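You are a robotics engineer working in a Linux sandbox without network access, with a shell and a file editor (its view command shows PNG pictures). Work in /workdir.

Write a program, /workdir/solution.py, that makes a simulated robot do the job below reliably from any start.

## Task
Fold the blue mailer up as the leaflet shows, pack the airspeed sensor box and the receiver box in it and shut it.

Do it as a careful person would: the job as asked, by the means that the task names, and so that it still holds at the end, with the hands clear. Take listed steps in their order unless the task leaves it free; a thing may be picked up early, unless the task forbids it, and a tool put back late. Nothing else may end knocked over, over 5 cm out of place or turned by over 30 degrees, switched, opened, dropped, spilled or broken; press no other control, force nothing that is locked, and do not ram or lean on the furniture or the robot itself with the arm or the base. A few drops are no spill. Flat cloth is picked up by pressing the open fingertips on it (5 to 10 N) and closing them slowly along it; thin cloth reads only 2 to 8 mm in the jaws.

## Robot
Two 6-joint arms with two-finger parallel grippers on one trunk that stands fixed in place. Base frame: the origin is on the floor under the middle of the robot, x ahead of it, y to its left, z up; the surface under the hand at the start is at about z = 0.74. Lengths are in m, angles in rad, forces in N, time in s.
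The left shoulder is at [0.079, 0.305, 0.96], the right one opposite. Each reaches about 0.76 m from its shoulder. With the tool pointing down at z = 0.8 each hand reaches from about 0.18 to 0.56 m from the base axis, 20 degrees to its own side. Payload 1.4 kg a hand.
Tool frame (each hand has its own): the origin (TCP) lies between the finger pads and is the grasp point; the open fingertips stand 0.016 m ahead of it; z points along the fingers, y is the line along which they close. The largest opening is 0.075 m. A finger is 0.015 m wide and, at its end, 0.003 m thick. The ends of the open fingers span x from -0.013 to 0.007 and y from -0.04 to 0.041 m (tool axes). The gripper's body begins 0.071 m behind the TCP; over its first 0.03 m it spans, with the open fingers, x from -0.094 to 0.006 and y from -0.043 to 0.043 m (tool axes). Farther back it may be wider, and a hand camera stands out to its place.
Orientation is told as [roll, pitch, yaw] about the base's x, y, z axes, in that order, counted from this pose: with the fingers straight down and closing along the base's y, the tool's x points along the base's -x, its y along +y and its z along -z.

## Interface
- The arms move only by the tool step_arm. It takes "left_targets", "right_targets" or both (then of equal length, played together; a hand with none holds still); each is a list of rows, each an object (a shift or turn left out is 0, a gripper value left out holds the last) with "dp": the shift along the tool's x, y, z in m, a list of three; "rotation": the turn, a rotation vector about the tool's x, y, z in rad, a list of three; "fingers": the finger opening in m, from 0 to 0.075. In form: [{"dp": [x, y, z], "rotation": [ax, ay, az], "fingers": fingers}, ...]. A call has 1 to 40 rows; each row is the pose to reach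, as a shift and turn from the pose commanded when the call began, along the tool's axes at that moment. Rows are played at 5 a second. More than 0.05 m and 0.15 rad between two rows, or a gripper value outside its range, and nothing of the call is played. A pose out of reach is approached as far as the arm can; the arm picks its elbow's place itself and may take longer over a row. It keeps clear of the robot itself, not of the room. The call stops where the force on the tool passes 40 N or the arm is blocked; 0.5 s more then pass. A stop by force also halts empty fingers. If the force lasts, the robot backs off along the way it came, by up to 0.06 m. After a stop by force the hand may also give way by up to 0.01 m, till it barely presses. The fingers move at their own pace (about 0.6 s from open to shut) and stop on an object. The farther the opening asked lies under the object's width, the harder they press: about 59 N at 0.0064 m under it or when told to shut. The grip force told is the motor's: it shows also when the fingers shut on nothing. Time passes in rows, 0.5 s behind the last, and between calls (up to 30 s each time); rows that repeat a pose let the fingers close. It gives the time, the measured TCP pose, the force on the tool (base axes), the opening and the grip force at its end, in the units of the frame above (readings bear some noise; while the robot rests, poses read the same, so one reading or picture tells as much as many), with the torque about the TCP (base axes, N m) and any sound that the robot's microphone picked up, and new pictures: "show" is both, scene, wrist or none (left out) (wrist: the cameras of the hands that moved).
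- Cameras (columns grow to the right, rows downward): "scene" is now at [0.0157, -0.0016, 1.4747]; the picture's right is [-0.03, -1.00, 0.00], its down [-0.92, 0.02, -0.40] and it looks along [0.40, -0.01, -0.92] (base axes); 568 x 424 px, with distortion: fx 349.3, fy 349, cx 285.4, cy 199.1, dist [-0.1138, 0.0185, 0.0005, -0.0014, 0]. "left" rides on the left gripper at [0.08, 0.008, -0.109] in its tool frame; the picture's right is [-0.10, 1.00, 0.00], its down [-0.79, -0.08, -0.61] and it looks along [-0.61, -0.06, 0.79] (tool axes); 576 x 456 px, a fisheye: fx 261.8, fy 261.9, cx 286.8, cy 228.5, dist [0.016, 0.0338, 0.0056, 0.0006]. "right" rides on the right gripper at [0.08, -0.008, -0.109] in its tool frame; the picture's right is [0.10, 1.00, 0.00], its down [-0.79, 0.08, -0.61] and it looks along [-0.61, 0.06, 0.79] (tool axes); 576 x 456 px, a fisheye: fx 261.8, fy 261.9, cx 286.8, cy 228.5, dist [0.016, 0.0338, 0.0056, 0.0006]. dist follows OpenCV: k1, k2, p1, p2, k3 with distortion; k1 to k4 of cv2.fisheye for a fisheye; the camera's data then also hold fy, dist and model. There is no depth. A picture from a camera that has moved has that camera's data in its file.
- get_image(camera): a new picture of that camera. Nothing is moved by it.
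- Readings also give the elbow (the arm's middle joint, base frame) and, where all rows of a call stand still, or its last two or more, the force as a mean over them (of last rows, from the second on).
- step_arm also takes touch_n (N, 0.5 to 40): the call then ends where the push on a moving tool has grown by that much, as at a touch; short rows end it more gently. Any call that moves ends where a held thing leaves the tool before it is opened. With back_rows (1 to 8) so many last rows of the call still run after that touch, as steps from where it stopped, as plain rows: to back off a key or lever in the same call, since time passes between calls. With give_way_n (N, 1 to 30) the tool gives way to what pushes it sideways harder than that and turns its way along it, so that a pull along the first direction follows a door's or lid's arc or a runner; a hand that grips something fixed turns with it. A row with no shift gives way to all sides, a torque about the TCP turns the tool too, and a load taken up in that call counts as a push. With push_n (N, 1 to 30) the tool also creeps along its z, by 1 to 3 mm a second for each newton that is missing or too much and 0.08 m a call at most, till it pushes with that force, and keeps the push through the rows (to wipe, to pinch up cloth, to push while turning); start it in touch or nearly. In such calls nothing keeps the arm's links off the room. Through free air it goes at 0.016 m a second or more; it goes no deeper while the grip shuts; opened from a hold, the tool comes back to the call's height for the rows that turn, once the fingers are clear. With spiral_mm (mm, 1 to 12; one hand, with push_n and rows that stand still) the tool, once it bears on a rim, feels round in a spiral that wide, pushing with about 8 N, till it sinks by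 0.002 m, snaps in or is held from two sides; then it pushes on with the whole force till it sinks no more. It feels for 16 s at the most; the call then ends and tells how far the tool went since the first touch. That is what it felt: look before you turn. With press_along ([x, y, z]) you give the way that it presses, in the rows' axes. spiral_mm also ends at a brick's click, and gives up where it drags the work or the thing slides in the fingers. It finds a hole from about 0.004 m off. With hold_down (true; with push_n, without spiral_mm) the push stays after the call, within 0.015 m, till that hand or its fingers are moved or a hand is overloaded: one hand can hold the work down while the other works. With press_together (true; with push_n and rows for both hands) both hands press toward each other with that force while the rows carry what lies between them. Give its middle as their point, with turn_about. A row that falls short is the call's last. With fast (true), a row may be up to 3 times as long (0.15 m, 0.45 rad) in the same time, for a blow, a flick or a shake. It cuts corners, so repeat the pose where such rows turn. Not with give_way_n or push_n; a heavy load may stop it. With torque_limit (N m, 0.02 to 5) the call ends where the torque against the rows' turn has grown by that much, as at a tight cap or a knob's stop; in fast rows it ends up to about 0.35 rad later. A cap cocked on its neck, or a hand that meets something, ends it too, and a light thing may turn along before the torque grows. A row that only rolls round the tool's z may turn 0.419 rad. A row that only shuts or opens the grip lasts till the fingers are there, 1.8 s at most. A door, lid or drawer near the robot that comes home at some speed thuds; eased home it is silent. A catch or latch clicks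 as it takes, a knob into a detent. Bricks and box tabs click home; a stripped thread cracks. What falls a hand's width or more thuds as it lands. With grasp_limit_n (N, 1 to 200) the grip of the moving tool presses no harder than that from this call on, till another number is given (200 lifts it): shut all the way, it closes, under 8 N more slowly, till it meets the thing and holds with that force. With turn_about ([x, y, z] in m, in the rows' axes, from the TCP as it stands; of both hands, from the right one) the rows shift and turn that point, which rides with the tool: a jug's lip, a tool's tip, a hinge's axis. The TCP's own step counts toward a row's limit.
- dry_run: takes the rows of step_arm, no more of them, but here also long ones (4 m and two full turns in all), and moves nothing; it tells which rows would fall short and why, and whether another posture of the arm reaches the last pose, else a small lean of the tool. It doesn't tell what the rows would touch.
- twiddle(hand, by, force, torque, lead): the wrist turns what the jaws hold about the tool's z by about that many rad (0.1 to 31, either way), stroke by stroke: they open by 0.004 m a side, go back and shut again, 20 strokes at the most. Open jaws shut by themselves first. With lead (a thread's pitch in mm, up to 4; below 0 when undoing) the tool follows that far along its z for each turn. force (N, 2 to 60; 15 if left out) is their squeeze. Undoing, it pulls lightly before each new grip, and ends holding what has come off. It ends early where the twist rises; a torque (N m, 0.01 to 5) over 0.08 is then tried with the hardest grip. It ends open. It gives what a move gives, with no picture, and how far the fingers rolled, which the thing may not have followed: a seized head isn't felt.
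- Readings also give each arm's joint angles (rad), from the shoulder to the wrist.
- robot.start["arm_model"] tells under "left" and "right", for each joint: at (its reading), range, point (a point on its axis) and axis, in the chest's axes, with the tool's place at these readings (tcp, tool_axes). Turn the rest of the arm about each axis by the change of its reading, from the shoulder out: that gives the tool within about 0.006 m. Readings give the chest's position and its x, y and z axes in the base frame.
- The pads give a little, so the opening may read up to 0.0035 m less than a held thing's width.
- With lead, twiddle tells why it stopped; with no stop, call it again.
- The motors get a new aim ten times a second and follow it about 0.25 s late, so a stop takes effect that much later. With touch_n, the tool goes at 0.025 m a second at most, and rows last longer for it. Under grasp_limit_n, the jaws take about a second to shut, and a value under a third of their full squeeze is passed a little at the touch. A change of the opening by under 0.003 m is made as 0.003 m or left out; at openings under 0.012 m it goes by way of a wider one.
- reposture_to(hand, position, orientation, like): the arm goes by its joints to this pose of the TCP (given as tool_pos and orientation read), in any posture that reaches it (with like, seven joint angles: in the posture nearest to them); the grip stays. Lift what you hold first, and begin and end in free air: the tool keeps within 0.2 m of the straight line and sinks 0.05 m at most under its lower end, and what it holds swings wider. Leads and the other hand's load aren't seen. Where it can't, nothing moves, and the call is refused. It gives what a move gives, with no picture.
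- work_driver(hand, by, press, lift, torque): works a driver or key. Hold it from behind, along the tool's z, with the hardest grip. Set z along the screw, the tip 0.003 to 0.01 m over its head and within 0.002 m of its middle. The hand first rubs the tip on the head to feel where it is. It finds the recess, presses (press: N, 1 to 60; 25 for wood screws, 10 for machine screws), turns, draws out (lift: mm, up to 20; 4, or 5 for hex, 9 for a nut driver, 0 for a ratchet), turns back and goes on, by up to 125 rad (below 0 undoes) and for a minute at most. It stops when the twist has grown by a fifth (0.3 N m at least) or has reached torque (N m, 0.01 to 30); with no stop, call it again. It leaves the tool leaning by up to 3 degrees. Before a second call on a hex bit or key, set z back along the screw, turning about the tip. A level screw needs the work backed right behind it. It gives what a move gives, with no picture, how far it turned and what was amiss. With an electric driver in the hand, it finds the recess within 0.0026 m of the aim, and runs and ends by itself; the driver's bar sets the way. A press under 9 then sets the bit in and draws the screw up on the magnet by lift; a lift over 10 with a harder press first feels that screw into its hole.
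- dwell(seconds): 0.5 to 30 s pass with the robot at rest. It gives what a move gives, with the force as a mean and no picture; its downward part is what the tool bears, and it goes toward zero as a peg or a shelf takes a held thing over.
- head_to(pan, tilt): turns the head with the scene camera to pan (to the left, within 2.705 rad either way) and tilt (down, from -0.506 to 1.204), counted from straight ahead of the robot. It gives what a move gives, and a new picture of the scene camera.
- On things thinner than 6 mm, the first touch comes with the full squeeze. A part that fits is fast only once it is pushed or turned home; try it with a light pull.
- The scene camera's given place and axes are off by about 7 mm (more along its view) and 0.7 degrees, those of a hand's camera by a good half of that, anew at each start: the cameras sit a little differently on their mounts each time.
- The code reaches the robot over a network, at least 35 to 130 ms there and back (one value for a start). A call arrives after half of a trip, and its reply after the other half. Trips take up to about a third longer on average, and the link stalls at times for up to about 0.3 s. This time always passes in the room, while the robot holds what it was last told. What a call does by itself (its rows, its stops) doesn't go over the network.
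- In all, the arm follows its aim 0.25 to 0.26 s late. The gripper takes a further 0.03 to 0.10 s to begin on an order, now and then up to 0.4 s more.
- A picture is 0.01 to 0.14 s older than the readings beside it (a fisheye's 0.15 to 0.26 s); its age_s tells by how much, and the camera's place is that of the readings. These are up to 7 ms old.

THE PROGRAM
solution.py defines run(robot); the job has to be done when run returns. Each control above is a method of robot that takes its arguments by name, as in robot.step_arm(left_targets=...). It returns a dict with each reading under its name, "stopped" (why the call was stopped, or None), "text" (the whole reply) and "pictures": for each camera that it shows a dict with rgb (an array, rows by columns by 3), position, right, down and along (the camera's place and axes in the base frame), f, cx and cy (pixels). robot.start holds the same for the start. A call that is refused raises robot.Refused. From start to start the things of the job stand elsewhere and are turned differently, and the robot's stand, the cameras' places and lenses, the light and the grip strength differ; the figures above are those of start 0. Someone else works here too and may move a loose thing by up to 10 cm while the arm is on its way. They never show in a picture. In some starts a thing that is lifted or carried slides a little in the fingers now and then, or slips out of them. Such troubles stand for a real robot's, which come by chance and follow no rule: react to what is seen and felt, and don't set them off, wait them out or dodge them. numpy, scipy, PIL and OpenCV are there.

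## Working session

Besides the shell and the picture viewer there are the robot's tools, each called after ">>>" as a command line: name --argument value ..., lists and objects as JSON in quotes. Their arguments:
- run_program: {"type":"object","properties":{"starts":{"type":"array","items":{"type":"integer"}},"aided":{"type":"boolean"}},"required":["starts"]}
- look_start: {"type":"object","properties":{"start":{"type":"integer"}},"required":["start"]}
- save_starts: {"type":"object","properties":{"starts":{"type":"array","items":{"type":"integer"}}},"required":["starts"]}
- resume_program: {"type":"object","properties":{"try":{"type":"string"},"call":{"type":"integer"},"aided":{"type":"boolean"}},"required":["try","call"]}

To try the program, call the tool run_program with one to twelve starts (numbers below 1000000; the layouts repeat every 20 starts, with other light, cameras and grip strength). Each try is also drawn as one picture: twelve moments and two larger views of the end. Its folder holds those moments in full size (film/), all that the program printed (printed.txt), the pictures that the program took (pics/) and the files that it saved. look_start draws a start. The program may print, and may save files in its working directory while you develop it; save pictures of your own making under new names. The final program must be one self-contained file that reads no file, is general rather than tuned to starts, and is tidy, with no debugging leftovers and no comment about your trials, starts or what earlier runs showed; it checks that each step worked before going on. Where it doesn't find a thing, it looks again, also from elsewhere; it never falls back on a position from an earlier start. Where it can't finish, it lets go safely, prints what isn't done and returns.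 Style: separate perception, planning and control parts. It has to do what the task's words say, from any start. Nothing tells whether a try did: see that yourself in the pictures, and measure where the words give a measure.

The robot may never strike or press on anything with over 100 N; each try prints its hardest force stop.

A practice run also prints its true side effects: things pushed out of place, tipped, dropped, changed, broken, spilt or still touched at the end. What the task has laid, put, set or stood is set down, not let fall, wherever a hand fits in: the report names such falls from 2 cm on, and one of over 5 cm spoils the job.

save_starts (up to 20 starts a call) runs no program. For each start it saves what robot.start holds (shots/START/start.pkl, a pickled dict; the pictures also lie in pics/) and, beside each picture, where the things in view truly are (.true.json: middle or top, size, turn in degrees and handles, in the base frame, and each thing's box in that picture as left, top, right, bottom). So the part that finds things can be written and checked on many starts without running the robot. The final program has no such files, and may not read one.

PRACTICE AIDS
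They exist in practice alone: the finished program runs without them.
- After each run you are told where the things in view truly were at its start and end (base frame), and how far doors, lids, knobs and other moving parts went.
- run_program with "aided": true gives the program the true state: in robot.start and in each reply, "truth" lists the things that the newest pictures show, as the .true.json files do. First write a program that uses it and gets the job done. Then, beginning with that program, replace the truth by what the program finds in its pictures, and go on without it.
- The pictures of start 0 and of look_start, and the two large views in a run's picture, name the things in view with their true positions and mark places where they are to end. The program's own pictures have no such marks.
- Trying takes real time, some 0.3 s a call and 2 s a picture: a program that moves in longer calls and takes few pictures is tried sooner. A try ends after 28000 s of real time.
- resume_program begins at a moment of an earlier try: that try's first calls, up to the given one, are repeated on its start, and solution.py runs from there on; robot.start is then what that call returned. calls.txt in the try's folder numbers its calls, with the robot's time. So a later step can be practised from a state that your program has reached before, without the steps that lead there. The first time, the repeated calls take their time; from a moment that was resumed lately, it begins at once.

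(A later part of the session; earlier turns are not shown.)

```bash
cd /workdir && cat src/p3_*.py
```

```text
# ----------------------------------------------------------------------------------------
# Perception
# ----------------------------------------------------------------------------------------

JOINT_PLAY = vec(0.1, 0.12, 0.15, 0.3, 0.3, 0.3)      # scatter of the true joints from view to view
ERROR_SPREAD = vec(0.7, 0.7, 0.7, 3.5, 3.5, 3.5, 3, 3, 3, 0.4, 0.4, 0.4)
MOUNT_SPREAD = vec(3, 3, 3, 0.4, 0.4, 0.4)
TIP_MARK = vec(5.5, 1.5, 12.5)                         # the corner of a fingertip that the camera sees


class View:
    """One picture of a hand camera, with the arms as they stood."""

    def __init__(self, arms, hand, picture):
        self.arm, self.picture = arms[hand], picture
        self.joints, self.opening, self.play = self.arm.joints, self.arm.opening, np.zeros(6)
        axes = nearest_turn(np.transpose([picture["right"], picture["down"], picture["along"]]))
        self.on_tool = inv(self.arm.reading) @ frame(axes, 1000 * np.array(picture["position"]) - TABLE_HEIGHT * Z)
        self.stance = [(arm, arm.joints, arm.opening) for arm in arms.arm.values()]
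        red, green, blue = np.moveaxis(cv2.GaussianBlur(picture["rgb"].astype(np.float32), (0, 0), 0.7), 2, 0)
        self.contrast = blue - red
        self.blueness = (blue - red) / (blue + red + 10)
        self.yellowness = (green - blue) / (green + blue + 10)
        self.redness = (red - green) / (red + green + 10)
        self.brightness = (red + green + blue) / 3
        self.locate()
        self.mask_robot()

    def locate(self):
        """Places the camera by the arm's calibration."""
        arm = self.arm
        tool, points, axes = arm.chain.forward(self.joints + self.play)
        tips = TIP_MARK * [1, 0, 1]
        self.camera = tool @ hinge_frame(tips, arm.errors[9:], 1) @ self.on_tool @ frame(turn(arm.mount[3:]), arm.mount[:3])
        self.eye = self.camera[:3, 3]
        self.joint_twists = np.array([twist(point, axis) for point, axis in zip(points, axes)])
        zeroed, points, axes = arm.chain.forward(ZEROED_JOINTS)
        drifts = [slide(np.radians(np.cross(axis, zeroed[:3, 3] - point))) for point, axis in zip(points, axes)]
        self.error_twists = np.vstack([self.joint_twists - drifts, [slide(axis) for axis in (X, Y, Z)],
                                       [twist(apply(tool, tips), axis) for axis in tool[:3, :3].T]])

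    def project(self, points):
        x, y, z = np.moveaxis((points - self.eye) @ self.camera[:3, :3], -1, 0)
        radius = np.hypot(x, y) + 1e-9
        angle = np.minimum(np.arctan2(radius, z), 1.7)
        lens = self.picture
        scale = angle * np.polyval([*lens["dist"][3::-1], 1], angle ** 2) / radius
        return np.stack([lens["f"] * x * scale + lens["cx"], lens["fy"] * y * scale + lens["cy"]], -1)

    def mask_robot(self):
        """Marks the pixels that show neither the robot nor the lens's dark rim."""
        usable = np.zeros(self.brightness.shape, np.uint8)
        cv2.circle(usable, (int(self.picture["cx"]), int(self.picture["cy"])), 295, 1, -1)
        for arm, joints, opening in self.stance:
            tool = arm.chain.forward(joints)[0]
            parts = hand_parts(opening) + ([] if arm is self.arm else [block(55, 105, -25, 25, -145, -95)])
            for part in parts:
                cloud = np.vstack([part] + [(part + np.roll(part, k, 0)) / 2 for k in range(1, 5)])
                cloud = apply(tool, cloud)
                cloud = cloud[(cloud - self.eye) @ self.camera[:3, 2] > 0]
                if len(cloud) > 2:
                    cv2.fillConvexPoly(usable, cv2.convexHull(np.int32(self.project(cloud))), 0)
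        self.usable = cv2.erode(usable, np.ones((7, 7), np.uint8), borderValue=0).astype(np.float32)
        self.evidence = {}

    def share(self, colour):
        """For each pixel, from 0 to 1, whether it has that colour."""
        def ramp(values, low, high):
            return np.clip((values - low) / (high - low), 0, 1)

        if colour == "blue":
            return ramp(self.blueness, 0.1, 0.2)
        yellow = ramp(self.yellowness - 2.2 * self.redness, 0.0, 0.12) * ramp(self.yellowness, 0.15, 0.25)
        if colour == "yellow":
            return yellow
        if colour == "brown":
            return ramp(-self.blueness, 0.14, 0.22) * (1 - yellow)
        return ramp(-np.abs(self.blueness + 0.03), -0.2, -0.13) * ramp(self.brightness, 35, 60)

    def agreement(self, colour, polygons):
        """Pixels of that colour under the polygons, less the others there."""
        if colour not in self.evidence:
            self.evidence[colour] = cv2.resize((2 * self.share(colour) - 1) * self.usable, None, fx=0.5, fy=0.5,
                                               interpolation=cv2.INTER_AREA)
        cover = np.zeros(self.evidence[colour].shape, np.uint8)
        for polygon in polygons:
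            cv2.fillPoly(cover, [np.int32(8 * polygon - 4)], 1, shift=4)
        return float((cover * self.evidence[colour]).sum())

    def sample(self, image, pixels):
        return map_coordinates(image, [pixels[..., 1], pixels[..., 0]], order=1)

    def expected_edges(self, mailer, names):
        """Points of these panels at which a blue face should be seen to end, and their way across the edge."""
        frames = mailer.frames
        chosen = np.isin(BLANK.owners, [PANEL_NUMBER[name] for name in names])
        owners, cut = BLANK.owners[chosen], BLANK.cut[chosen, None]
        placed = np.array(list(frames.values()))[owners]
        middle = np.einsum("nij,nj->ni", placed[:, :3, :3], BLANK.points[chosen]) + placed[:, :3, 3]
        outward = np.einsum("nij,nj->ni", placed[:, :3, :3], BLANK.normals[chosen])
        distance = norm(self.eye - middle, axis=1, keepdims=True)
        sight = (self.eye - middle) / distance
        facing = (placed[:, :3, 2] * sight).sum(1, keepdims=True)
        face = placed[:, :3, 2] * np.sign(facing)
        across = np.cross(np.cross(face, outward), sight)
        across /= norm(across, axis=1, keepdims=True) + 1e-9
        points = middle + CARD / 2 * np.where(cut, face, across)
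        pixel = distance / self.picture["f"]
        open_view = BLANK.depth(frames, self.eye, points - 2 * pixel * across) > 1 - (3 + 3 / np.abs(facing[:, 0]).clip(0.2)) / distance[:, 0]
        beyond = BLANK.depth(frames, self.eye, points + 3 * pixel * across)
        rim_shows = cut[:, 0] & (CARD * (outward * sight).sum(1) > 1.3 * pixel[:, 0]) & (beyond > 1 - 4 / distance[:, 0])
        keep = open_view & (np.isinf(beyond) | rim_shows) & (np.abs(facing[:, 0]) > 0.12)
        keep &= self.sample(self.usable, self.project(points)) > 0.99
        return points[keep], across[keep], np.cross(face, outward)[keep], owners[keep]

    def find_edges(self, mailer, reach, names=PANELS):
        """How many pixels beyond each expected edge the nearest real one lies (NaN for none),
        and how the expected one moves with a twist of its panel."""
        points, across, along, owners = self.expected_edges(mailer, names)
        pixels = self.project(points)
        slope = np.stack([self.project(points + 0.1 * axis) - pixels for axis in (X, Y, Z)], -1) / 0.1
        normal = np.einsum("nij,nj->ni", slope, along)[:, ::-1] * [1, -1]
        normal *= np.sign(np.einsum("ni,nij,nj->n", normal, slope, across))[:, None] / (norm(normal, axis=1, keepdims=True) + 1e-9)
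        steps = np.arange(-reach - 3.0, reach + 3.5)
        lines = pixels[:, None] + steps[:, None] * normal[:, None]
        contrast, blue, usable = (self.sample(image, lines) for image in (self.contrast, self.blueness, self.usable))
        fall = contrast[:, :-2] - contrast[:, 2:]
        before, here, after = fall[:, 1:-3], fall[:, 2:-2], fall[:, 3:-1]
        inside, outside = blue[:, 1:-5], np.minimum(blue[:, 4:-2], blue[:, 5:-1])
        found = (here >= before) & (here > after) & (inside > 0.15) & (outside < 0.45 * inside) & (usable[:, 6:] > 0.99)
        where = steps[3:-3] + 0.5 * (after - before) / np.maximum(2 * here - before - after, 1e-6)
        where = np.where(found, where, np.inf)
        offsets = where[np.arange(len(where)), np.abs(where).argmin(1)] if len(where) else np.zeros(0)
        gradient = np.einsum("ni,nij->nj", normal, slope)
        return np.where(np.isfinite(offsets), offsets, np.nan), np.hstack([np.cross(points, gradient), gradient]), owners


def climb(score, values, steps, rounds=4):
    """Pattern search for the highest score, halving the steps from round to round."""
    values, best = np.array(values, float), score(values)
    for scale in 0.5 ** np.arange(rounds):
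        for _ in range(12):
            before = best
            for step in np.diag(steps) * scale:
                for trial in (values + step, values - step):
                    if (result := score(trial)) > best:
                        values, best = trial, result
                        break
            if best == before:
                break
    return values, best


def largest_patch(mask):
    count, labels, stats, _ = cv2.connectedComponentsWithStats(mask.astype(np.uint8))
    if count < 2:
        raise Trouble("nothing is to be seen where it is looked for")
    return labels == 1 + stats[1:, cv2.CC_STAT_AREA].argmax()


def mailer_agreement(views, mailer):
    faces = mailer.faces()
    points, splits = np.vstack(faces), np.cumsum([len(face) for face in faces])[:-1]
    return sum(view.agreement("blue", np.split(view.project(points), splits)) for view in views)


def fit_edges(views, mailer, spreads, reaches, calibrate=False):
    """Fits the mailer's place, the creases named in `spreads` and, if asked, the arms' calibration.

    Returns the mailer, the share of its expected edges that was seen, and each crease's uncertainty.
    """
    creases, first = list(spreads), mailer
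    arms = list(dict.fromkeys(view.arm for view in views)) if calibrate else []
    spread = np.concatenate([[50, 50, 20], list(spreads.values())] + [ERROR_SPREAD for _ in arms]
                            + [JOINT_PLAY for _ in views])
    arm_start = 3 + len(creases)
    view_start = arm_start + 12 * len(arms)
    values = np.concatenate([np.zeros(arm_start)] + [arm.errors for arm in arms]
                            + [view.play for view in views])
    for reach in reaches:
        frames = mailer.frames
        place_twists = np.array([slide(X), slide(Y), twist(mailer.pose[:3, 3], Z)])
        rows, offsets = [], []
        for number, view in enumerate(views):
            found, wrench, owners = view.find_edges(mailer, reach)
            jacobian = np.zeros((len(found), len(values)))
            jacobian[:, :3] = wrench @ place_twists.T
            for column, name in enumerate(creases, 3):
                hinge = twist(apply(frames[name], PANELS[name].pivot), frames[name][:3, :3] @ PANELS[name].axis)
                jacobian[:, column] = wrench @ hinge * np.isin(owners, [PANEL_NUMBER[n] for n in carried_by(name)])
            if calibrate:
                column = arm_start + 12 * arms.index(view.arm)
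                jacobian[:, column:column + 12] = -wrench @ view.error_twists.T
            jacobian[:, view_start + 6 * number:][:, :6] = -wrench @ view.joint_twists.T
            rows.append(jacobian)
            offsets.append(found)
        offsets = np.concatenate(offsets)
        seen = ~np.isnan(offsets)
        jacobian, offsets = np.vstack(rows)[seen], offsets[seen]
        scale, step = max(reach / 4, 0.7), np.zeros(len(values))
        for _ in range(5):
            weight = 1 / (1 + ((offsets - jacobian @ step) / scale) ** 2) / (2 * scale) ** 2
            information = (jacobian.T * weight) @ jacobian + np.diag(spread ** -2.0)
            step = np.linalg.solve(information, (jacobian.T * weight) @ offsets - values / spread ** 2)
        values += step
        mailer = Mailer(first.place + values[:3], {**first.angles, **{
            name: first[name] + change for name, change in zip(creases, values[3:])}})
        for arm, part in zip(arms, values[arm_start:view_start].reshape(-1, 12)):
            arm.calibrate(part)
        for view, play in zip(views, values[view_start:].reshape(-1, 6)):
            view.play = play.copy()
            view.locate()
    share = (np.abs(offsets - jacobian @ step) < 1.5).sum() / max(len(seen), 1)
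    return mailer, share, dict(zip(creases, np.sqrt(np.diag(inv(information)))[3:]))


def fit_mount(views):
    """Finds how one camera sits on its hand, from its open fingertips before changing backgrounds."""
    view, arm = views[0], views[0].arm
    image = np.median([each.brightness + np.abs(each.contrast) for each in views], 0)
    marks = apply(arm.chain.forward(view.joints)[0],
                  [(TIP_MARK + view.opening / 2 * Y) * [1, sign, 1] for sign in (1, -1)])
    seen = []
    for corner in np.int32(view.project(marks)) - 30:
        patch = cv2.resize(image[corner[1]:, corner[0]:][:60, :60], None, fx=4, fy=4)
        dark = patch < (np.percentile(patch, 3) + np.median(patch[:160])) / 2
        seen.append(corner + (np.argwhere(largest_patch(dark))[:480, ::-1].mean(0) - 1.5) / 4)

    def misfit(mount):
        arm.mount = mount
        view.locate()
        return np.r_[(view.project(marks) - seen).ravel() / 0.4, mount / MOUNT_SPREAD]

    result = least_squares(misfit, np.zeros(6))
    arm.mount = result.x if result.cost < 20 else np.zeros(6)
    for each in views:
        each.locate()
    return result.cost < 20


class TableMap:
    """A grid over the table in reach, onto which views are laid."""
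    STEP = 4.0
    CORNER = vec(100, -480)

    def __init__(self):
        self.cells = np.dstack(np.meshgrid(np.arange(100, 760, self.STEP), np.arange(-480, 480, self.STEP), indexing="ij"))

    def votes(self, views, colours, height):
        """For each cell, the share of the views that show one of the colours at that height over it."""
        points = np.dstack([self.cells, np.full(self.cells.shape[:2], height)])
        total, count = 0, 0.02
        for view in views:
            pixels = view.project(points)
            weight = view.sample(view.usable, pixels) * ((view.eye[2] - height) / norm(view.eye - points, axis=2)) ** 2
            total += weight * view.sample(np.minimum(sum(view.share(colour) for colour in colours), 1), pixels)
            count += weight
        return total / count

    def cover(self, outlines, margin=0):
        """The cells under the convex hulls of some point sets, and up to a margin around them."""
        mask = np.zeros(self.cells.shape[:2], np.uint8)
        for outline in outlines:
            corners = (np.asarray(outline)[:, :2] - self.CORNER) / self.STEP
            cv2.fillConvexPoly(mask, cv2.convexHull(np.int32(16 * corners[:, ::-1])), 1, shift=4)
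        return self.STEP * cv2.distanceTransform(1 - mask, cv2.DIST_L2, 5) <= margin


TABLE = TableMap()


def find_blank(views):
    """Finds the flat blank and, from its edges in all the views, calibrates both arms."""
    middle = TABLE.cells[largest_patch(TABLE.votes(views, ["blue"], CARD) > 0.6)].mean(0)
    guesses = [vec(*(middle - 55 * np.array(cos_sin(yaw))), yaw) for yaw in range(-180, 180, 15)]
    guess = max(guesses, key=lambda place: mailer_agreement(views[:6], Mailer(place)))
    place, _ = climb(lambda place: mailer_agreement(views, Mailer(place)), guess, [16, 16, 6], rounds=2)
    mailer, _, _ = fit_edges(views, Mailer(place), {}, (40, 30, 20, 14, 10, 6), calibrate=True)
    for view in views:
        view.mask_robot()
    return fit_edges(views, mailer, {}, (8, 5, 3, 3), calibrate=True)[:2]


def follow_mailer(views, mailer, ranges):
    """Finds the mailer again near its last place, with the named creases anywhere in their ranges."""
    place, _ = climb(lambda place: mailer_agreement(views, Mailer(place, mailer.angles)), mailer.place, [24, 24, 8], rounds=4)
    spreads = {name: (high - low) / 3 for name, (low, high) in ranges.items()}
    return fit_edges(views, Mailer(place, mailer.angles), spreads, (10, 6, 4, 3))[:2]


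def find_item(views, item, within=np.inf):
    """The place of a box, looked for up to some distance from its last one."""
    votes = TABLE.votes(views, [item.colour], item.size[2]).astype(np.float32)
    grid = np.dstack(np.meshgrid(*[TABLE.STEP * np.arange(-16, 17)] * 2, indexing="ij"))
    near = np.isinf(within) or norm(TABLE.cells - item.place[:2], axis=2) < within
    matches = []
    for yaw in range(0, 180, 10):
        beyond = (np.abs(grid @ turn(yaw * Z)[:2, :2]) - item.size[:2] / 2).max(2)
        top, ring = beyond < 0, (beyond > 6) & (beyond < 18)
        match = cv2.filter2D(votes, -1, np.float32(top / top.sum() - ring / ring.sum())) * near
        matches.append((match.max(), *TABLE.cells.reshape(-1, 2)[match.argmax()], yaw))
    quality, *guess = max(matches)
    if quality < 0.45:
        raise Trouble(f"the {item.name} is not to be seen")

    def agreement(place):
        corners = item.corners(place)
        return sum(view.agreement(item.colour, [cv2.convexHull(np.float32(view.project(corners)))]) for view in views)

    return climb(agreement, guess, [4, 4, 6])[0]


def find_clear_table(views, mailer, items):
    """The cells of the table that bear nothing, or just the mailer or a box."""
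    bare = TABLE.votes(views, ["brown", "blue"], 0) > 0.5
    bare |= TABLE.cover(mailer.faces(), 6) | TABLE.cover([item.corners(item.place) for item in items], 22)
    return largest_patch(cv2.morphologyEx(bare.astype(np.uint8), cv2.MORPH_OPEN, np.ones((9, 9), np.uint8)))
```

```bash
cd /workdir && cat src/p4_*.py
```

```text
# ----------------------------------------------------------------------------------------
# Control
# ----------------------------------------------------------------------------------------

DRIVEN_JOINTS = [0, 1, 3, 4, 5, 6]
JOINT_STIFFNESS = vec(80, 80, 80, 12, 12, 10) * 1000 * np.pi / 180   # N mm per degree
JOINT_LAG = vec(0.12, 0.25, 0.25, 0.2, 0.18, 0.16)                   # by which friction holds a joint back
READY_JOINTS = vec(15, 25, 100, 35, 80, 0)
ZEROED_JOINTS = vec(0, 53, 134, -6, 75, 1)                           # where the tool's read position is best
FINGER_END = 12.0


class Chain:
    """Kinematics of one arm in the table frame."""

    def __init__(self, start, hand):
        model = start["arm_model"][hand]
        chest = frame(nearest_turn(np.transpose(start["chest axes"])),
                      1000 * np.array(start["chest position"]) - TABLE_HEIGHT * Z)
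        self.reference = np.degrees(model["at"])[DRIVEN_JOINTS]
        self.points = apply(chest, 1000 * np.array(model["point"])[DRIVEN_JOINTS])
        axes = np.array(model["axis"])[DRIVEN_JOINTS] @ chest[:3, :3].T
        self.axes = axes / norm(axes, axis=1, keepdims=True)
        self.tool = chest @ frame(nearest_turn(np.transpose(model["tool_axes"])),
                                  1000 * np.array(model["tcp"]))
        self.low, self.high = np.degrees(model["range"])[DRIVEN_JOINTS].T

    def corrected(self, offsets, shift):
        """The chain that gives the true tool frame from joint readings with these offsets."""
        drift = self.forward(ZEROED_JOINTS + offsets)[0] - self.forward(ZEROED_JOINTS)[0]
        move, chain = frame(origin=shift - drift[:3, 3]), copy(self)
        chain.reference, chain.points, chain.tool = self.reference - offsets, apply(move, self.points), move @ self.tool
        return chain

    def forward(self, joints):
        """The tool frame, and a point and the direction of each joint axis."""
        link, points, axes = np.eye(4), [], []
        for point, axis, angle in zip(self.points, self.axes, joints - self.reference):
            points.append(apply(link, point))
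            axes.append(link[:3, :3] @ axis)
            link = link @ hinge_frame(point, axis, angle)
        return link @ self.tool, np.array(points), np.array(axes)

    def inverse(self, tool, joints, at=(0, 0, 0), margin=0.0):
        """Joints for a tool frame. Near a joint limit the tool leans so that its point `at` stays.

        Also returns how far that point misses and by how much the tool leans.
        """
        low, high = self.low + margin, self.high - margin
        low[2] += 2 * margin
        goal, weight = apply(tool, at), vec(1, 1, 1, 0.35, 0.35, 0.35)
        for _ in range(60):
            now, points, axes = self.forward(joints)
            point = apply(now, at)
            error = np.r_[goal - point, turn_vector(tool[:3, :3] @ now[:3, :3].T)]
            jacobian = np.vstack([np.radians(np.cross(axes, point - points)).T, axes.T])
            free = np.ones(6, bool)
            while True:
                moving = jacobian * weight[:, None] * free
                step = np.linalg.solve(moving.T @ moving + 1e-5 * np.eye(6), moving.T @ (error * weight))
                stuck = ((joints <= low) & (step < 0)) | ((joints >= high) & (step > 0))
                if not stuck.any():
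                    break
                free &= ~stuck
            step *= 15 / max(np.abs(step).max(), 15)
            before, joints = joints, np.clip(joints + step, low, high)
            if np.abs(joints - before).max() < 1e-3:
                break
        return joints, norm(error[:3]), norm(error[3:])


@dataclass
class Aim:
    """The tool's point `at` is to be at `point` and to exert `force` there."""
    point: np.ndarray
    attitude: np.ndarray
    opening: float = 0.0
    force: np.ndarray = field(default_factory=lambda: np.zeros(3))
    at: np.ndarray = field(default_factory=lambda: FINGER_END * Z)

    @property
    def tool(self):
        return frame(self.attitude, self.point - self.attitude @ self.at)

    def moved(self, transform):
        rotation = transform[:3, :3]
        return Aim(apply(transform, self.point), rotation @ self.attitude, self.opening,
                   rotation @ self.force, self.at)

    def for_hand(self, hand):
        flip = vec(1, SIGN[hand], 1)
        return Aim(self.point * flip, self.attitude * flip * flip[:, None], self.opening,
                   self.force * flip, self.at * flip)

    def pushing(self, *force):
        return replace(self, force=vec(*force))

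    def opened(self, opening):
        return replace(self, opening=opening)

    def shifted(self, *shift):
        """The same pose elsewhere, in free air."""
        return replace(self, point=self.point + shift, force=np.zeros(3))

    def backed(self, distance):
        return self.shifted(*(-distance * self.attitude[:, 2]))

    def steps_to(self, goal, stride):
        """Evenly spaced aims from here to the goal."""
        start = apply(self.tool, goal.at)
        swing = turn_vector(self.attitude.T @ goal.attitude)
        count = 1 + int(max(norm(goal.point - start) / stride, norm(swing) / 6.3,
                            norm((goal.tool - self.tool)[:3, 3]) / 35, norm(goal.force - self.force) / 3))
        return [Aim(start + t * (goal.point - start), self.attitude @ turn(t * swing),
                    self.opening + t * (goal.opening - self.opening),
                    self.force + t * (goal.force - self.force), goal.at)
                for t in np.arange(1, count + 1) / count]


def attitude(yaw=0, roll=0, pitch=0):
    """Yaw swings the camera from the robot's side outward, roll leans the hand outward
    (at yaw 90 away from the robot) and pitch lowers the camera."""
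    return turn(-yaw * Z) @ turn(-roll * X) @ turn(-pitch * Y) @ FINGERS_DOWN


def aim(x, y, z, yaw=0, roll=0, pitch=0, opening=0.0):
    return Aim(vec(x, y, z), attitude(yaw, roll, pitch), opening)


@dataclass
class Row:
    """An aim, the joints for it and the way they last turned, and the frame to command."""
    aim: Aim
    joints: np.ndarray
    heading: np.ndarray
    command: np.ndarray

    def split_to(self, row):
        """The next row, with more before it if it is too far for one."""
        step = inv(self.command) @ row.command
        shift, swing = step[:3, 3], turn_vector(step[:3, :3])
        count = 1 + int(max(norm(shift) / 48, norm(swing) / 8.4))
        return [replace(row, command=self.command @ frame(turn(t * swing), t * shift))
                for t in np.arange(1, count + 1) / count]


class Arm:
    """What is known of one arm: its last command, its readings and their errors."""

    def __init__(self, start, hand):
        self.hand, self.read_chain = hand, Chain(start, hand)
        self.mount = np.zeros(6)          # shift and turn of the camera on its mount
        self.calibrate(np.zeros(12))
        self.note(start)
        self.anchor()

    def calibrate(self, errors):
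        """Errors: of the six joint readings, of the arm's place and of the camera's turn about the fingertips."""
        self.errors = errors.copy()
        self.chain = self.read_chain.corrected(errors[:6], errors[6:9])

    def note(self, reply):
        hand = self.hand
        self.reading = frame(Rotation.from_euler("xyz", reply[hand + "_orientation"]).as_matrix() @ FINGERS_DOWN,
                             1000 * np.array(reply[hand + "_tool_pos"]) - TABLE_HEIGHT * Z)
        rough = np.degrees(reply[hand + "_joint angles"])[DRIVEN_JOINTS]
        self.joints = self.read_chain.inverse(self.reading, rough, margin=-3)[0]
        self.opening = 1000 * reply[hand + "_gripper_width"]

    def anchor(self):
        """Takes the place where the arm is for the one that it was told."""
        tool = self.tool
        here = Aim(apply(tool, FINGER_END * Z), tool[:3, :3], float(np.clip(self.opening, 0, 75)))
        self.last = Row(here, self.joints, np.zeros(6), self.reading)

    def restate(self):
        """Brings the last aim in line with a new calibration."""
        tool = self.chain.forward(self.last.joints)[0]
        self.last.aim = replace(self.aim, point=apply(tool, self.aim.at), attitude=tool[:3, :3])

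    @property
    def tool(self):
        return self.chain.forward(self.joints)[0]

    @property
    def aim(self):
        return self.last.aim

    @property
    def miss(self):
        return apply(self.tool, self.aim.at) - self.aim.point

    def reaches(self, goal, lean=3):
        _, miss, leaning = self.chain.inverse(goal.tool, READY_JOINTS, goal.at, margin=6)
        return miss < 2 and leaning < lean

    def plan(self, aims, stride):
        """Rows that take the soft joints through the aims, against their friction and the forces."""
        rows = [self.last]
        for goal in aims:
            for step in rows[-1].aim.steps_to(goal, stride):
                joints, miss, lean = self.chain.inverse(step.tool, rows[-1].joints, step.at, margin=6)
                if miss > 5 or lean > 25:
                    raise Trouble(f"a place is out of the {self.hand} arm's reach")
                tool, points, axes = self.chain.forward(joints)
                torque = np.cross(axes, apply(tool, step.at) - points) @ step.force
                heading = np.clip(rows[-1].heading + 2 * (joints - rows[-1].joints), -1, 1)
                told = joints + torque / JOINT_STIFFNESS + heading * JOINT_LAG
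                told = np.clip(told, self.chain.low + 1, self.chain.high - 1)
                rows += rows[-1].split_to(Row(step, joints, heading, self.read_chain.forward(told)[0]))
        return rows[1:]


class Arms:
    """Plays aims, given in the table frame, on both arms."""

    def __init__(self, robot):
        self.robot = robot
        self.arm = {hand: Arm(robot.start, hand) for hand in HANDS}
        self.clicks = 0

    def __getitem__(self, hand):
        return self.arm[hand]

    def call(self, control, **options):
        try:
            reply = getattr(self.robot, control)(**options)
        except self.robot.Refused as refusal:
            raise Trouble(f"refused: {refusal}") from refusal
        if control != "get_image":
            for arm in self.arm.values():
                arm.note(reply)
        self.clicks += sum(line.count("click") for line in reply["text"].splitlines() if "heard" in line)
        return reply

    def picture(self, hand):
        return self.call("get_image", camera=hand)["pictures"][hand]

    def wait(self, seconds):
        self.call("dwell", seconds=seconds)

    def play(self, paths, stride=30, rest=1, holding=False, **options):
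        """Moves each named hand through its aims and rests for some rows.

        Unless the hand is `holding` something, it goes on when a thing leaves its fingers.
        """
        plans = {hand: self[hand].plan(aims, stride) for hand, aims in paths.items()}
        count = max(map(len, plans.values())) + rest
        plans = {hand: plan + plan[-1:] * (count - len(plan)) for hand, plan in plans.items()}
        while count:
            reply = self.send({hand: plan[:40] for hand, plan in plans.items()}, **options)
            done, stop = min(count, 40), reply["stopped"]
            if stop:
                for hand in plans:
                    self[hand].anchor()
                if holding or "held thing" not in stop:
                    raise Trouble(stop)
                done = min(int(re.search(r"row (\d+)", stop).group(1)), done) - 1
                ways = {hand: self[hand].last.split_to(plan[done]) for hand, plan in plans.items()}
                longest = max(map(len, ways.values()))
                plans = {hand: way + way[-1:] * (longest - len(way)) + plans[hand][done + 1:]
                         for hand, way in ways.items()}
            else:
                plans = {hand: plan[done:] for hand, plan in plans.items()}
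            count = max(map(len, plans.values()))

    def send(self, plans, **options):
        for hand, plan in plans.items():
            origin = inv(self[hand].last.command)
            steps = [(origin @ row.command, row.aim.opening) for row in plan]
            options[hand + "_targets"] = [
                dict(dp=(step[:3, 3] / 1000).tolist(), rotation=np.radians(turn_vector(step[:3, :3])).tolist(),
                     fingers=float(np.clip(opening, 0, 75)) / 1000) for step, opening in steps]
        reply = self.call("step_arm", show="none", **options)
        for hand, plan in plans.items():
            self[hand].last = plan[-1]
        return reply

    def resync(self, hand):
        """Tells the arm its last command outright; rows are relative and lose it at a stop."""
        command = self[hand].last.command
        self.call("reposture_to", hand=hand, position=((command[:3, 3] + TABLE_HEIGHT * Z) / 1000).tolist(),
                  orientation=Rotation.from_matrix(command[:3, :3] @ FINGERS_DOWN).as_euler("xyz").tolist(),
                  like=np.insert(np.radians(self[hand].last.joints), 2, 0).tolist())
```

```bash
cd /workdir && cat src/p5_*.py
```

```text
# ----------------------------------------------------------------------------------------
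# Planning: the use of the table
# ----------------------------------------------------------------------------------------

GRASP_PITCH = 27.0
WORK_X, WING_YAW = 410.0, 5.0


def choose_places(clear):
    """Where the blank is to lie while its wing is picked up, and where it is to be folded."""
    x, y = TABLE.cells[:, 0, 0], TABLE.cells[0, :, 1]
    lane = y[largest_patch(clear[(x > 340) & (x < 470)].mean(0, keepdims=True) > 0.75)[0]]
    middle = min(lane.max() - 300, max(lane.min() + 260, 0))
    depth = x[clear[:, np.abs(y - middle - 20) < 90].mean(1) > 0.8].max()
    return vec(np.clip(depth - 296, 250, 268), middle, WING_YAW), vec(WORK_X, middle, 0)


def drag_zone(start, goal):
    """The cells that the flat blank passes over."""
    return TABLE.cover([face for t in np.linspace(-0.05, 1.15, 13)
                        for face in Mailer(start + t * (goal - start)).faces()], 10)


def work_zone(flat, work):
    """The cells that the mailer and the hands low beside it need."""
    outlines = [apply(flat_frame(*place), block(*bounds, 0, 0)) for place, bounds in (
        (flat, (-130, 298, -148, 148)), (flat, (140, 255, 0, 215)), (flat, (-70, 70, -238, 238)),
        (work, (-150, 72, -238, 238)), (work, (-70, 72, -295, 295)))]
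    return TABLE.cover(outlines)


def grasp(hand, place, height):
    """The aim, in the table frame, that takes a box across its long sides."""
    yaw = (-SIGN[hand] * place[2] + 88) % 180 - 88
    return aim(-3, 0, height, 0, 0, GRASP_PITCH).moved(flat_frame(*place[:2], -SIGN[hand] * yaw))


def choose_hand(arms, place, lean=12):
    """The nearer of the hands that can take a box there, or None."""
    hands = HANDS if place[1] > 0 else HANDS[::-1]
    return next((hand for hand in hands if arms[hand].reaches(grasp(hand, place, 3), lean)), None)


def choose_spot(arms, item, clear, zone):
    """The nearest place on the clear table and out of the zone that a box can be set down at."""
    hand, spots = choose_hand(arms, item.place), []
    for yaw in (0, -90 * SIGN.get(hand, 0)):
        def fitting(cells, margins):
            size = np.int32((item.size[:2] + margins) / TABLE.STEP) | 1
            return cv2.erode(cells.astype(np.uint8), np.ones(size[::-1] if yaw else size, np.uint8)) > 0

        spots += [(norm(cell - item.place[:2]) + abs(yaw) / 3, *cell, yaw)
                  for cell in TABLE.cells[fitting(clear, (24, 36)) & fitting(~zone, (6, 6))]]
    for _, *spot in sorted(spots)[::5]:
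        if hand and spot[0] > 230 and arms[hand].reaches(grasp(hand, spot, 3)):
            return np.array(spot)
    return None


# ----------------------------------------------------------------------------------------
# Planning: motions of the left hand in the mailer frame
# ----------------------------------------------------------------------------------------

SURVEY = [aim(*pose, opening=75) for pose in (
    (330, 170, 220, 0, 10, 15), (400, 190, 200, 45, 0, 25), (430, 150, 160, 90, 0, 25),
    (350, 115, 110, 90, -20, 30), (380, 130, 90, 20, 30, 10), (430, 140, 100, 10, 55, 10),
    (370, 130, 80, -15, 55, 10), (390, 110, 100, 0, 0, 27), (430, 220, 130, 0, 15, 0),
    (300, 230, 170, 20, 20, 25))]
LOOKOUT = aim(-70, 165, 140, 45, 10, 25, opening=75)

# Where one hand presses the mailer down while the other works.
HOLD_LID = aim(170, 50, CARD, 90, -12, 25).pushing(0, 0, -18)
HOLD_FLAT_FLOOR = aim(0, 50, CARD, 90, -8, 33).pushing(0, 0, -14)
HOLD_FRONT_WALL = aim(-84, 45, CARD, 90, -14, 25).pushing(0, 0, -14)
HOLD_SIDE_FLAP = aim(0, 185, CARD, 0, 15, 0).pushing(0, 0, -14)
HOLD_FLOOR_BACK = aim(18, 55, CARD, 90, -10, 35).pushing(0, 0, -22)
HOLD_FLOOR = aim(5, 42, CARD, 90, -10, 22).pushing(0, 0, -22)
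HOLD_FLOOR_FRONT = aim(-10, 35, CARD, 90, -8, 12).pushing(0, 0, -20)


def crease_force(angle, length, lever):
    """The push on a panel that holds its crease at that angle."""
    return 0.75 * length * np.radians(min(angle, 11 + 0.445 * (angle - 11))) / lever


def on_panel(name, angles, point, push, lean, at, opening=0.0):
    """An aim at a point of the flat blank, folded by the angles, pushing the way that its panel folds."""
    placed = panel_frames(angles)[name]
    return Aim(apply(placed, point), attitude(*lean), opening, push * placed[:3, 2], vec(*at))


def dragging(pose, change, x, y, lean):
    """Aims that press the fingertip on the mailer and shift it by a change of its place."""
    start = aim(x, y, CARD, *lean)
    count = 1 + int(max(abs(change[2]) / 10, norm(change[:2]) / 25))
    points = [apply(flat_frame(*(t * change)), start.point) for t in np.linspace(0, 1, count + 1)]
    way = (points[-1] - points[0]) / (norm(points[-1] - points[0]) + 1)
    return [Aim(point, pose[:3, :3].T @ start.attitude, force=4.8 * way - 6 * Z) for point in points]


@dataclass
class Pry:
    """Lifts a flat flap by its cut edge: the outer finger pushes it towards its crease and up."""
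    x: float
    edge: float
    length: float
    top: float
    push: float
    opening: float
    last_roll: float

    def at(self, out, height, inward=0, up=0):
        roll = np.interp(-out, [4, 30], [5, self.last_roll])
        return Aim(vec(self.x, self.edge + out, height), attitude(0, roll, 0), self.opening,
                   vec(0, -inward, up), vec(0, self.opening / 2, FINGER_END))

    def hover(self):
        return self.at(12, 30)

    def touch(self):
        return [self.at(*values) for values in (
            (12, 12), (9, 4), (8, 0, 0, -2), (8, 0, 0, -3), (0, 0, 4, -3), (0, 0, 6, -4),
            (0, 0, self.push, -4), (0, 0, self.push, -4))]

    def lift(self, out, height):
        """From where the finger has met the edge."""
        path = []
        for angle in np.linspace(0, self.top, 2 + int(np.radians(self.top) * self.length / 9))[1:]:
            cos, sin = cos_sin(angle)
            end = out + self.length * (cos - 1), height + self.length * sin
            path.append(self.at(*end, self.push * cos, 1.7 - 0.6 * self.push * sin))
        return path + [self.at(end[0] + 4, end[1]), self.at(16, end[1]), self.at(16, end[1] + 25)]


PRY_WING = Pry(x=186, edge=WING_END, length=54, top=38, push=8, opening=75, last_roll=5)
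PRY_SIDE = Pry(x=-6, edge=INNER_END, length=62, top=62, push=10, opening=50, last_roll=24)


def on_wing(back, wing, y=109, z=CARD / 2, roll=90, opening=0.0, finger=0.0):
    """The jaws about the lid's wing; `finger` is the tool's y that is placed."""
    jaws = replace(aim(188, y, z, 18, roll, 0, opening), at=vec(0, finger, FINGER_END))
    return jaws.moved(panel_frames({"back": back, "left wing": wing})["left wing"])


def scooping_wing(y, z, down=0):
    return replace(on_wing(0, 42, opening=24, finger=12), point=vec(188, y, z)).pushing(0, 0, -down)


def carrying_wing(back, wing, push=1.0):
    """The back wall is turned by way of the pinched wing and the lid."""
    tool = on_wing(back, wing).tool
    top = on_panel("back", {"back": back}, (LID_X, 100, CARD / 2), push * crease_force(back, 180, 63), (), Z)
    return replace(top, attitude=tool[:3, :3], at=apply(inv(tool), top.point))


def tilting(front, back, wing):
    """The same with the front wall held on the table, so that the floor rises about it."""
    return carrying_wing(back, wing, 0).moved(inv(panel_frames({"front": front})["front"]))


def at_front_edge(front, depth, gap=0):
    """Shut fingers against the front wall's edge, their end some depth under it."""
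    force = 0 if gap else crease_force(front, 180, 63)
    edge = on_panel("front", {"front": front}, (-WALL_X - WALL_HEIGHT, 40, 0), force, (90, -22, 30), (3, 0, FINGER_END))
    return replace(edge, point=edge.point - (gap + 1, 0, depth), force=edge.force + (0 if gap else X))


def on_front_wall(front, push=1.0, pitch=42):
    return on_panel("front", {"front": front}, (-WALL_X - 50, 42, -2), push * crease_force(front, 180, 50),
                    (90, -22, pitch), (3, 0, FINGER_END))


def sweeping_side(angle, way):
    """The side of the fingertip that meets a panel that is swept over, by the panel's angle."""
    return -2.5 + way * np.interp(angle, [50, 120], [5.5, -5.5]), 0, FINGER_END


def on_ear(wall, wall_angle, ear, yaw, height, push=1.0, gap=0, roll=62):
    way = 1 if wall == "back" else -1
    return on_panel(f"left {wall} ear", {wall: wall_angle, f"left {wall} ear": ear},
                    (way * (WALL_X + height), EAR_Y + 43, -gap), push * crease_force(ear, 57, 43),
                    (yaw, roll, 5), sweeping_side(ear, way))


def folding_ear(wall, wall_angle):
    """Aims beside the flat ear, then round to well past square, and back out."""
    yaws = (12, 12, 5, -5, -15, -24, -28, -30) if wall == "back" else (-15, -15, -15, -12, -10, -8, -5, -3)
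    fold = [on_ear(wall, np.interp(ear, [0, 90], [wall_angle, 84]), ear, yaw, height, 2.5 if ear > 140 else 1, 0 if ear else 12)
            for ear, yaw, height in zip((0, 15, 40, 65, 90, 112, 130, 146), yaws, (32, 32, 30, 26, 22, 18, 16, 16))]
    yaw = -25 if wall == "back" else -8
    leave = [on_ear(wall, 84, 122, yaw, 14, roll=60), on_ear(wall, 84, 100, yaw, 12, 0.5, roll=58),
             aim(0, 125, 18, yaw, 58, 5), aim(0, 170, 40, yaw, 58, 5)]
    return [fold[0].shifted(0, 35, 5)] + fold, leave


def straightening(wall):
    """Aims that push a leaning wall past upright, from its end."""
    way, yaw = (1, 12) if wall == "back" else (-1, -18)
    before, pushed, after = (
        on_panel(wall, {wall: angle}, (way * (WALL_X + 34), 82, -gap), push, (yaw, 66, 5), sweeping_side(0, way))
        for angle, gap, push in ((76, 12, 0), (97, 0, 1), (80, 8, 0)))
    return [before.shifted(0, 75, 0), before, pushed, after, after.shifted(0, 75, 0)]


def side_angles(outer, top, inner):
    return {"left outer": outer, "left top": top, "left inner": inner}


def scooping_side(y, z, down=0):
    return Aim(vec(0, y, z), attitude(0, 52, 15), 0, -down * Z, vec(3, 2, FINGER_END))


def raising_side():
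    """The inner finger lifts the side flap by the back of its inner wall, opening as it goes."""
    return [on_panel("left inner", side_angles(outer, top, inner), (np.interp(outer, [20, 80], [0, -9]), INNER_Y + lever, -1),
                     1, (0, roll, pitch), (2, -opening / 2 - 1, FINGER_END), opening)
            for outer, top, inner, roll, pitch, opening, lever in (
                (20, 9, 12, 52, 15, 0, 40), (42, 9, 14, 56, 24, 0, 32),
                (64, 9, 14, 58, 28, 20, 24), (84, 12, 14, 58, 28, 40, 18))]


def rolling_side():
    """The inner finger rolls the inner wall over while the outer one backs the outer wall."""
    path = []
    for top, inner, lever in ((45, 16, 16), (78, 22, 18), (84, 45, 24), (86, 66, 30)):
        angles = side_angles(88, top, inner)
        finger = on_panel("left inner", angles, (-9, INNER_Y + lever, -0.5), 75 / lever, (), Z)
        backing = (0, SIDE_Y + np.interp(inner, [20, 66], [40, 32]), 0)
        _, out, up = on_panel("left outer", angles, backing, 0, (), Z).point - finger.point
        opening = np.hypot(out, up)
        path.append(replace(finger, attitude=attitude(0, np.degrees(np.arctan2(-up, out)), 27),
                            opening=opening, at=vec(2, -opening / 2, FINGER_END)))
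    return path


def astride_side(z, opening, y=90, down=0):
    return Aim(vec(-9, y, z), attitude(0, 0, 27), opening, -down * Z, vec(2, 0, FINGER_END))


def over_side(z, down=0):
    return Aim(vec(-10, 87, z), attitude(0, 0, 18), 0, -down * Z, vec(2, 0, FINGER_END))


def behind_wing(wing, yaw, push=1.0, gap=0, roll=65):
    return on_panel("left wing", {"back": 88.5, "lid": -1, "left wing": wing}, (184, WING_Y + 42, -gap),
                    push * 75 / 42, (yaw, roll, 5), sweeping_side(wing, 1))


def folding_wing(most):
    """Aims behind the standing lid's wing, then round to well past square, and back out."""
    start = behind_wing(0, 12, 0, gap=14, roll=62)
    fold = [behind_wing(wing, yaw) for wing, yaw in (
        (20, 12), (45, 5), (70, -5), (92, -15), (115, -24), (135, -30), (152, -33), (most, -34))]
    leave = [behind_wing(*values) for values in ((135, -30, 0.5), (105, -20, 0.2), (80, -10, 0))]
    return [aim(10, 170, 140, 10, 55, 5), start.shifted(0, 28, 15), start] + fold, leave + [aim(-10, 150, 130, 0, 60, 5)]


def on_tuck(tuck, lid, opening=0.0, down=0):
    """The jaws about the tuck flap, from above its corner."""
    placed = panel_frames({"back": 89, "lid": lid, "tuck": tuck})["tuck"]
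    return Aim(apply(placed, (TUCK_X + 42, 48, CARD / 2)), placed[:3, :3] @ turn(90 * Y) @ attitude(90, 0, 52),
               opening, -down * Z, 4 * Z)


def astride_lid(lid, tuck, lever, down, roll=None, opening=None, gap=0):
    """The near fingertip on the tuck flap; the far one as far from their crease on the lid, unless told."""
    frames = panel_frames({"back": 89.3, "lid": lid, "tuck": tuck})
    near = apply(frames["tuck"], (TUCK_X + lever, 10, -gap))
    ahead, _, up = apply(frames["lid"], (TUCK_X - lever, 10, -gap)) - near
    if roll is None:
        roll, opening = np.degrees(np.arctan2(-up, ahead)), np.hypot(ahead, up)
    return Aim(near, attitude(90, roll, 32), opening, -down * Z, vec(2, -opening / 2, FINGER_END))


def on_lid(lid, roll, opening, down=0, gap=0):
    """The far fingertip on the lid."""
    point = apply(panel_frames({"back": 89.3, "lid": lid})["lid"], (TUCK_X - 45, 10, -gap))
    return Aim(point, attitude(90, roll, 32), opening, -down * Z, vec(2, opening / 2, FINGER_END))


def shutting():
    """One quick move: the tuck flap is bent under, led in behind the front wall and the lid pressed home."""
    bend = [astride_lid(lid, tuck, 50, down, roll, opening) for lid, tuck, down, roll, opening in (
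        (1, 55, 0, 0, 60), (4, 75, 1.5, 4, 60), (8, 97, 2.5, 8, 60), (12, 120, 2.5, 14, 56))]
    lead = [astride_lid(lid, 124, lever, down) for lid, lever, down in (
        (15, 48, 2.5), (30, 47, 2), (45, 46, 2), (57, 45, 2), (65, 45, 2))]
    press = [on_lid(*values) for values in (
        (67, -25, 46, 2), (70, -10, 52, 2), (78, 5, 52, 2), (88, 10, 40, 3), (90, 10, 40, 6))]
    return bend + lead + press
```

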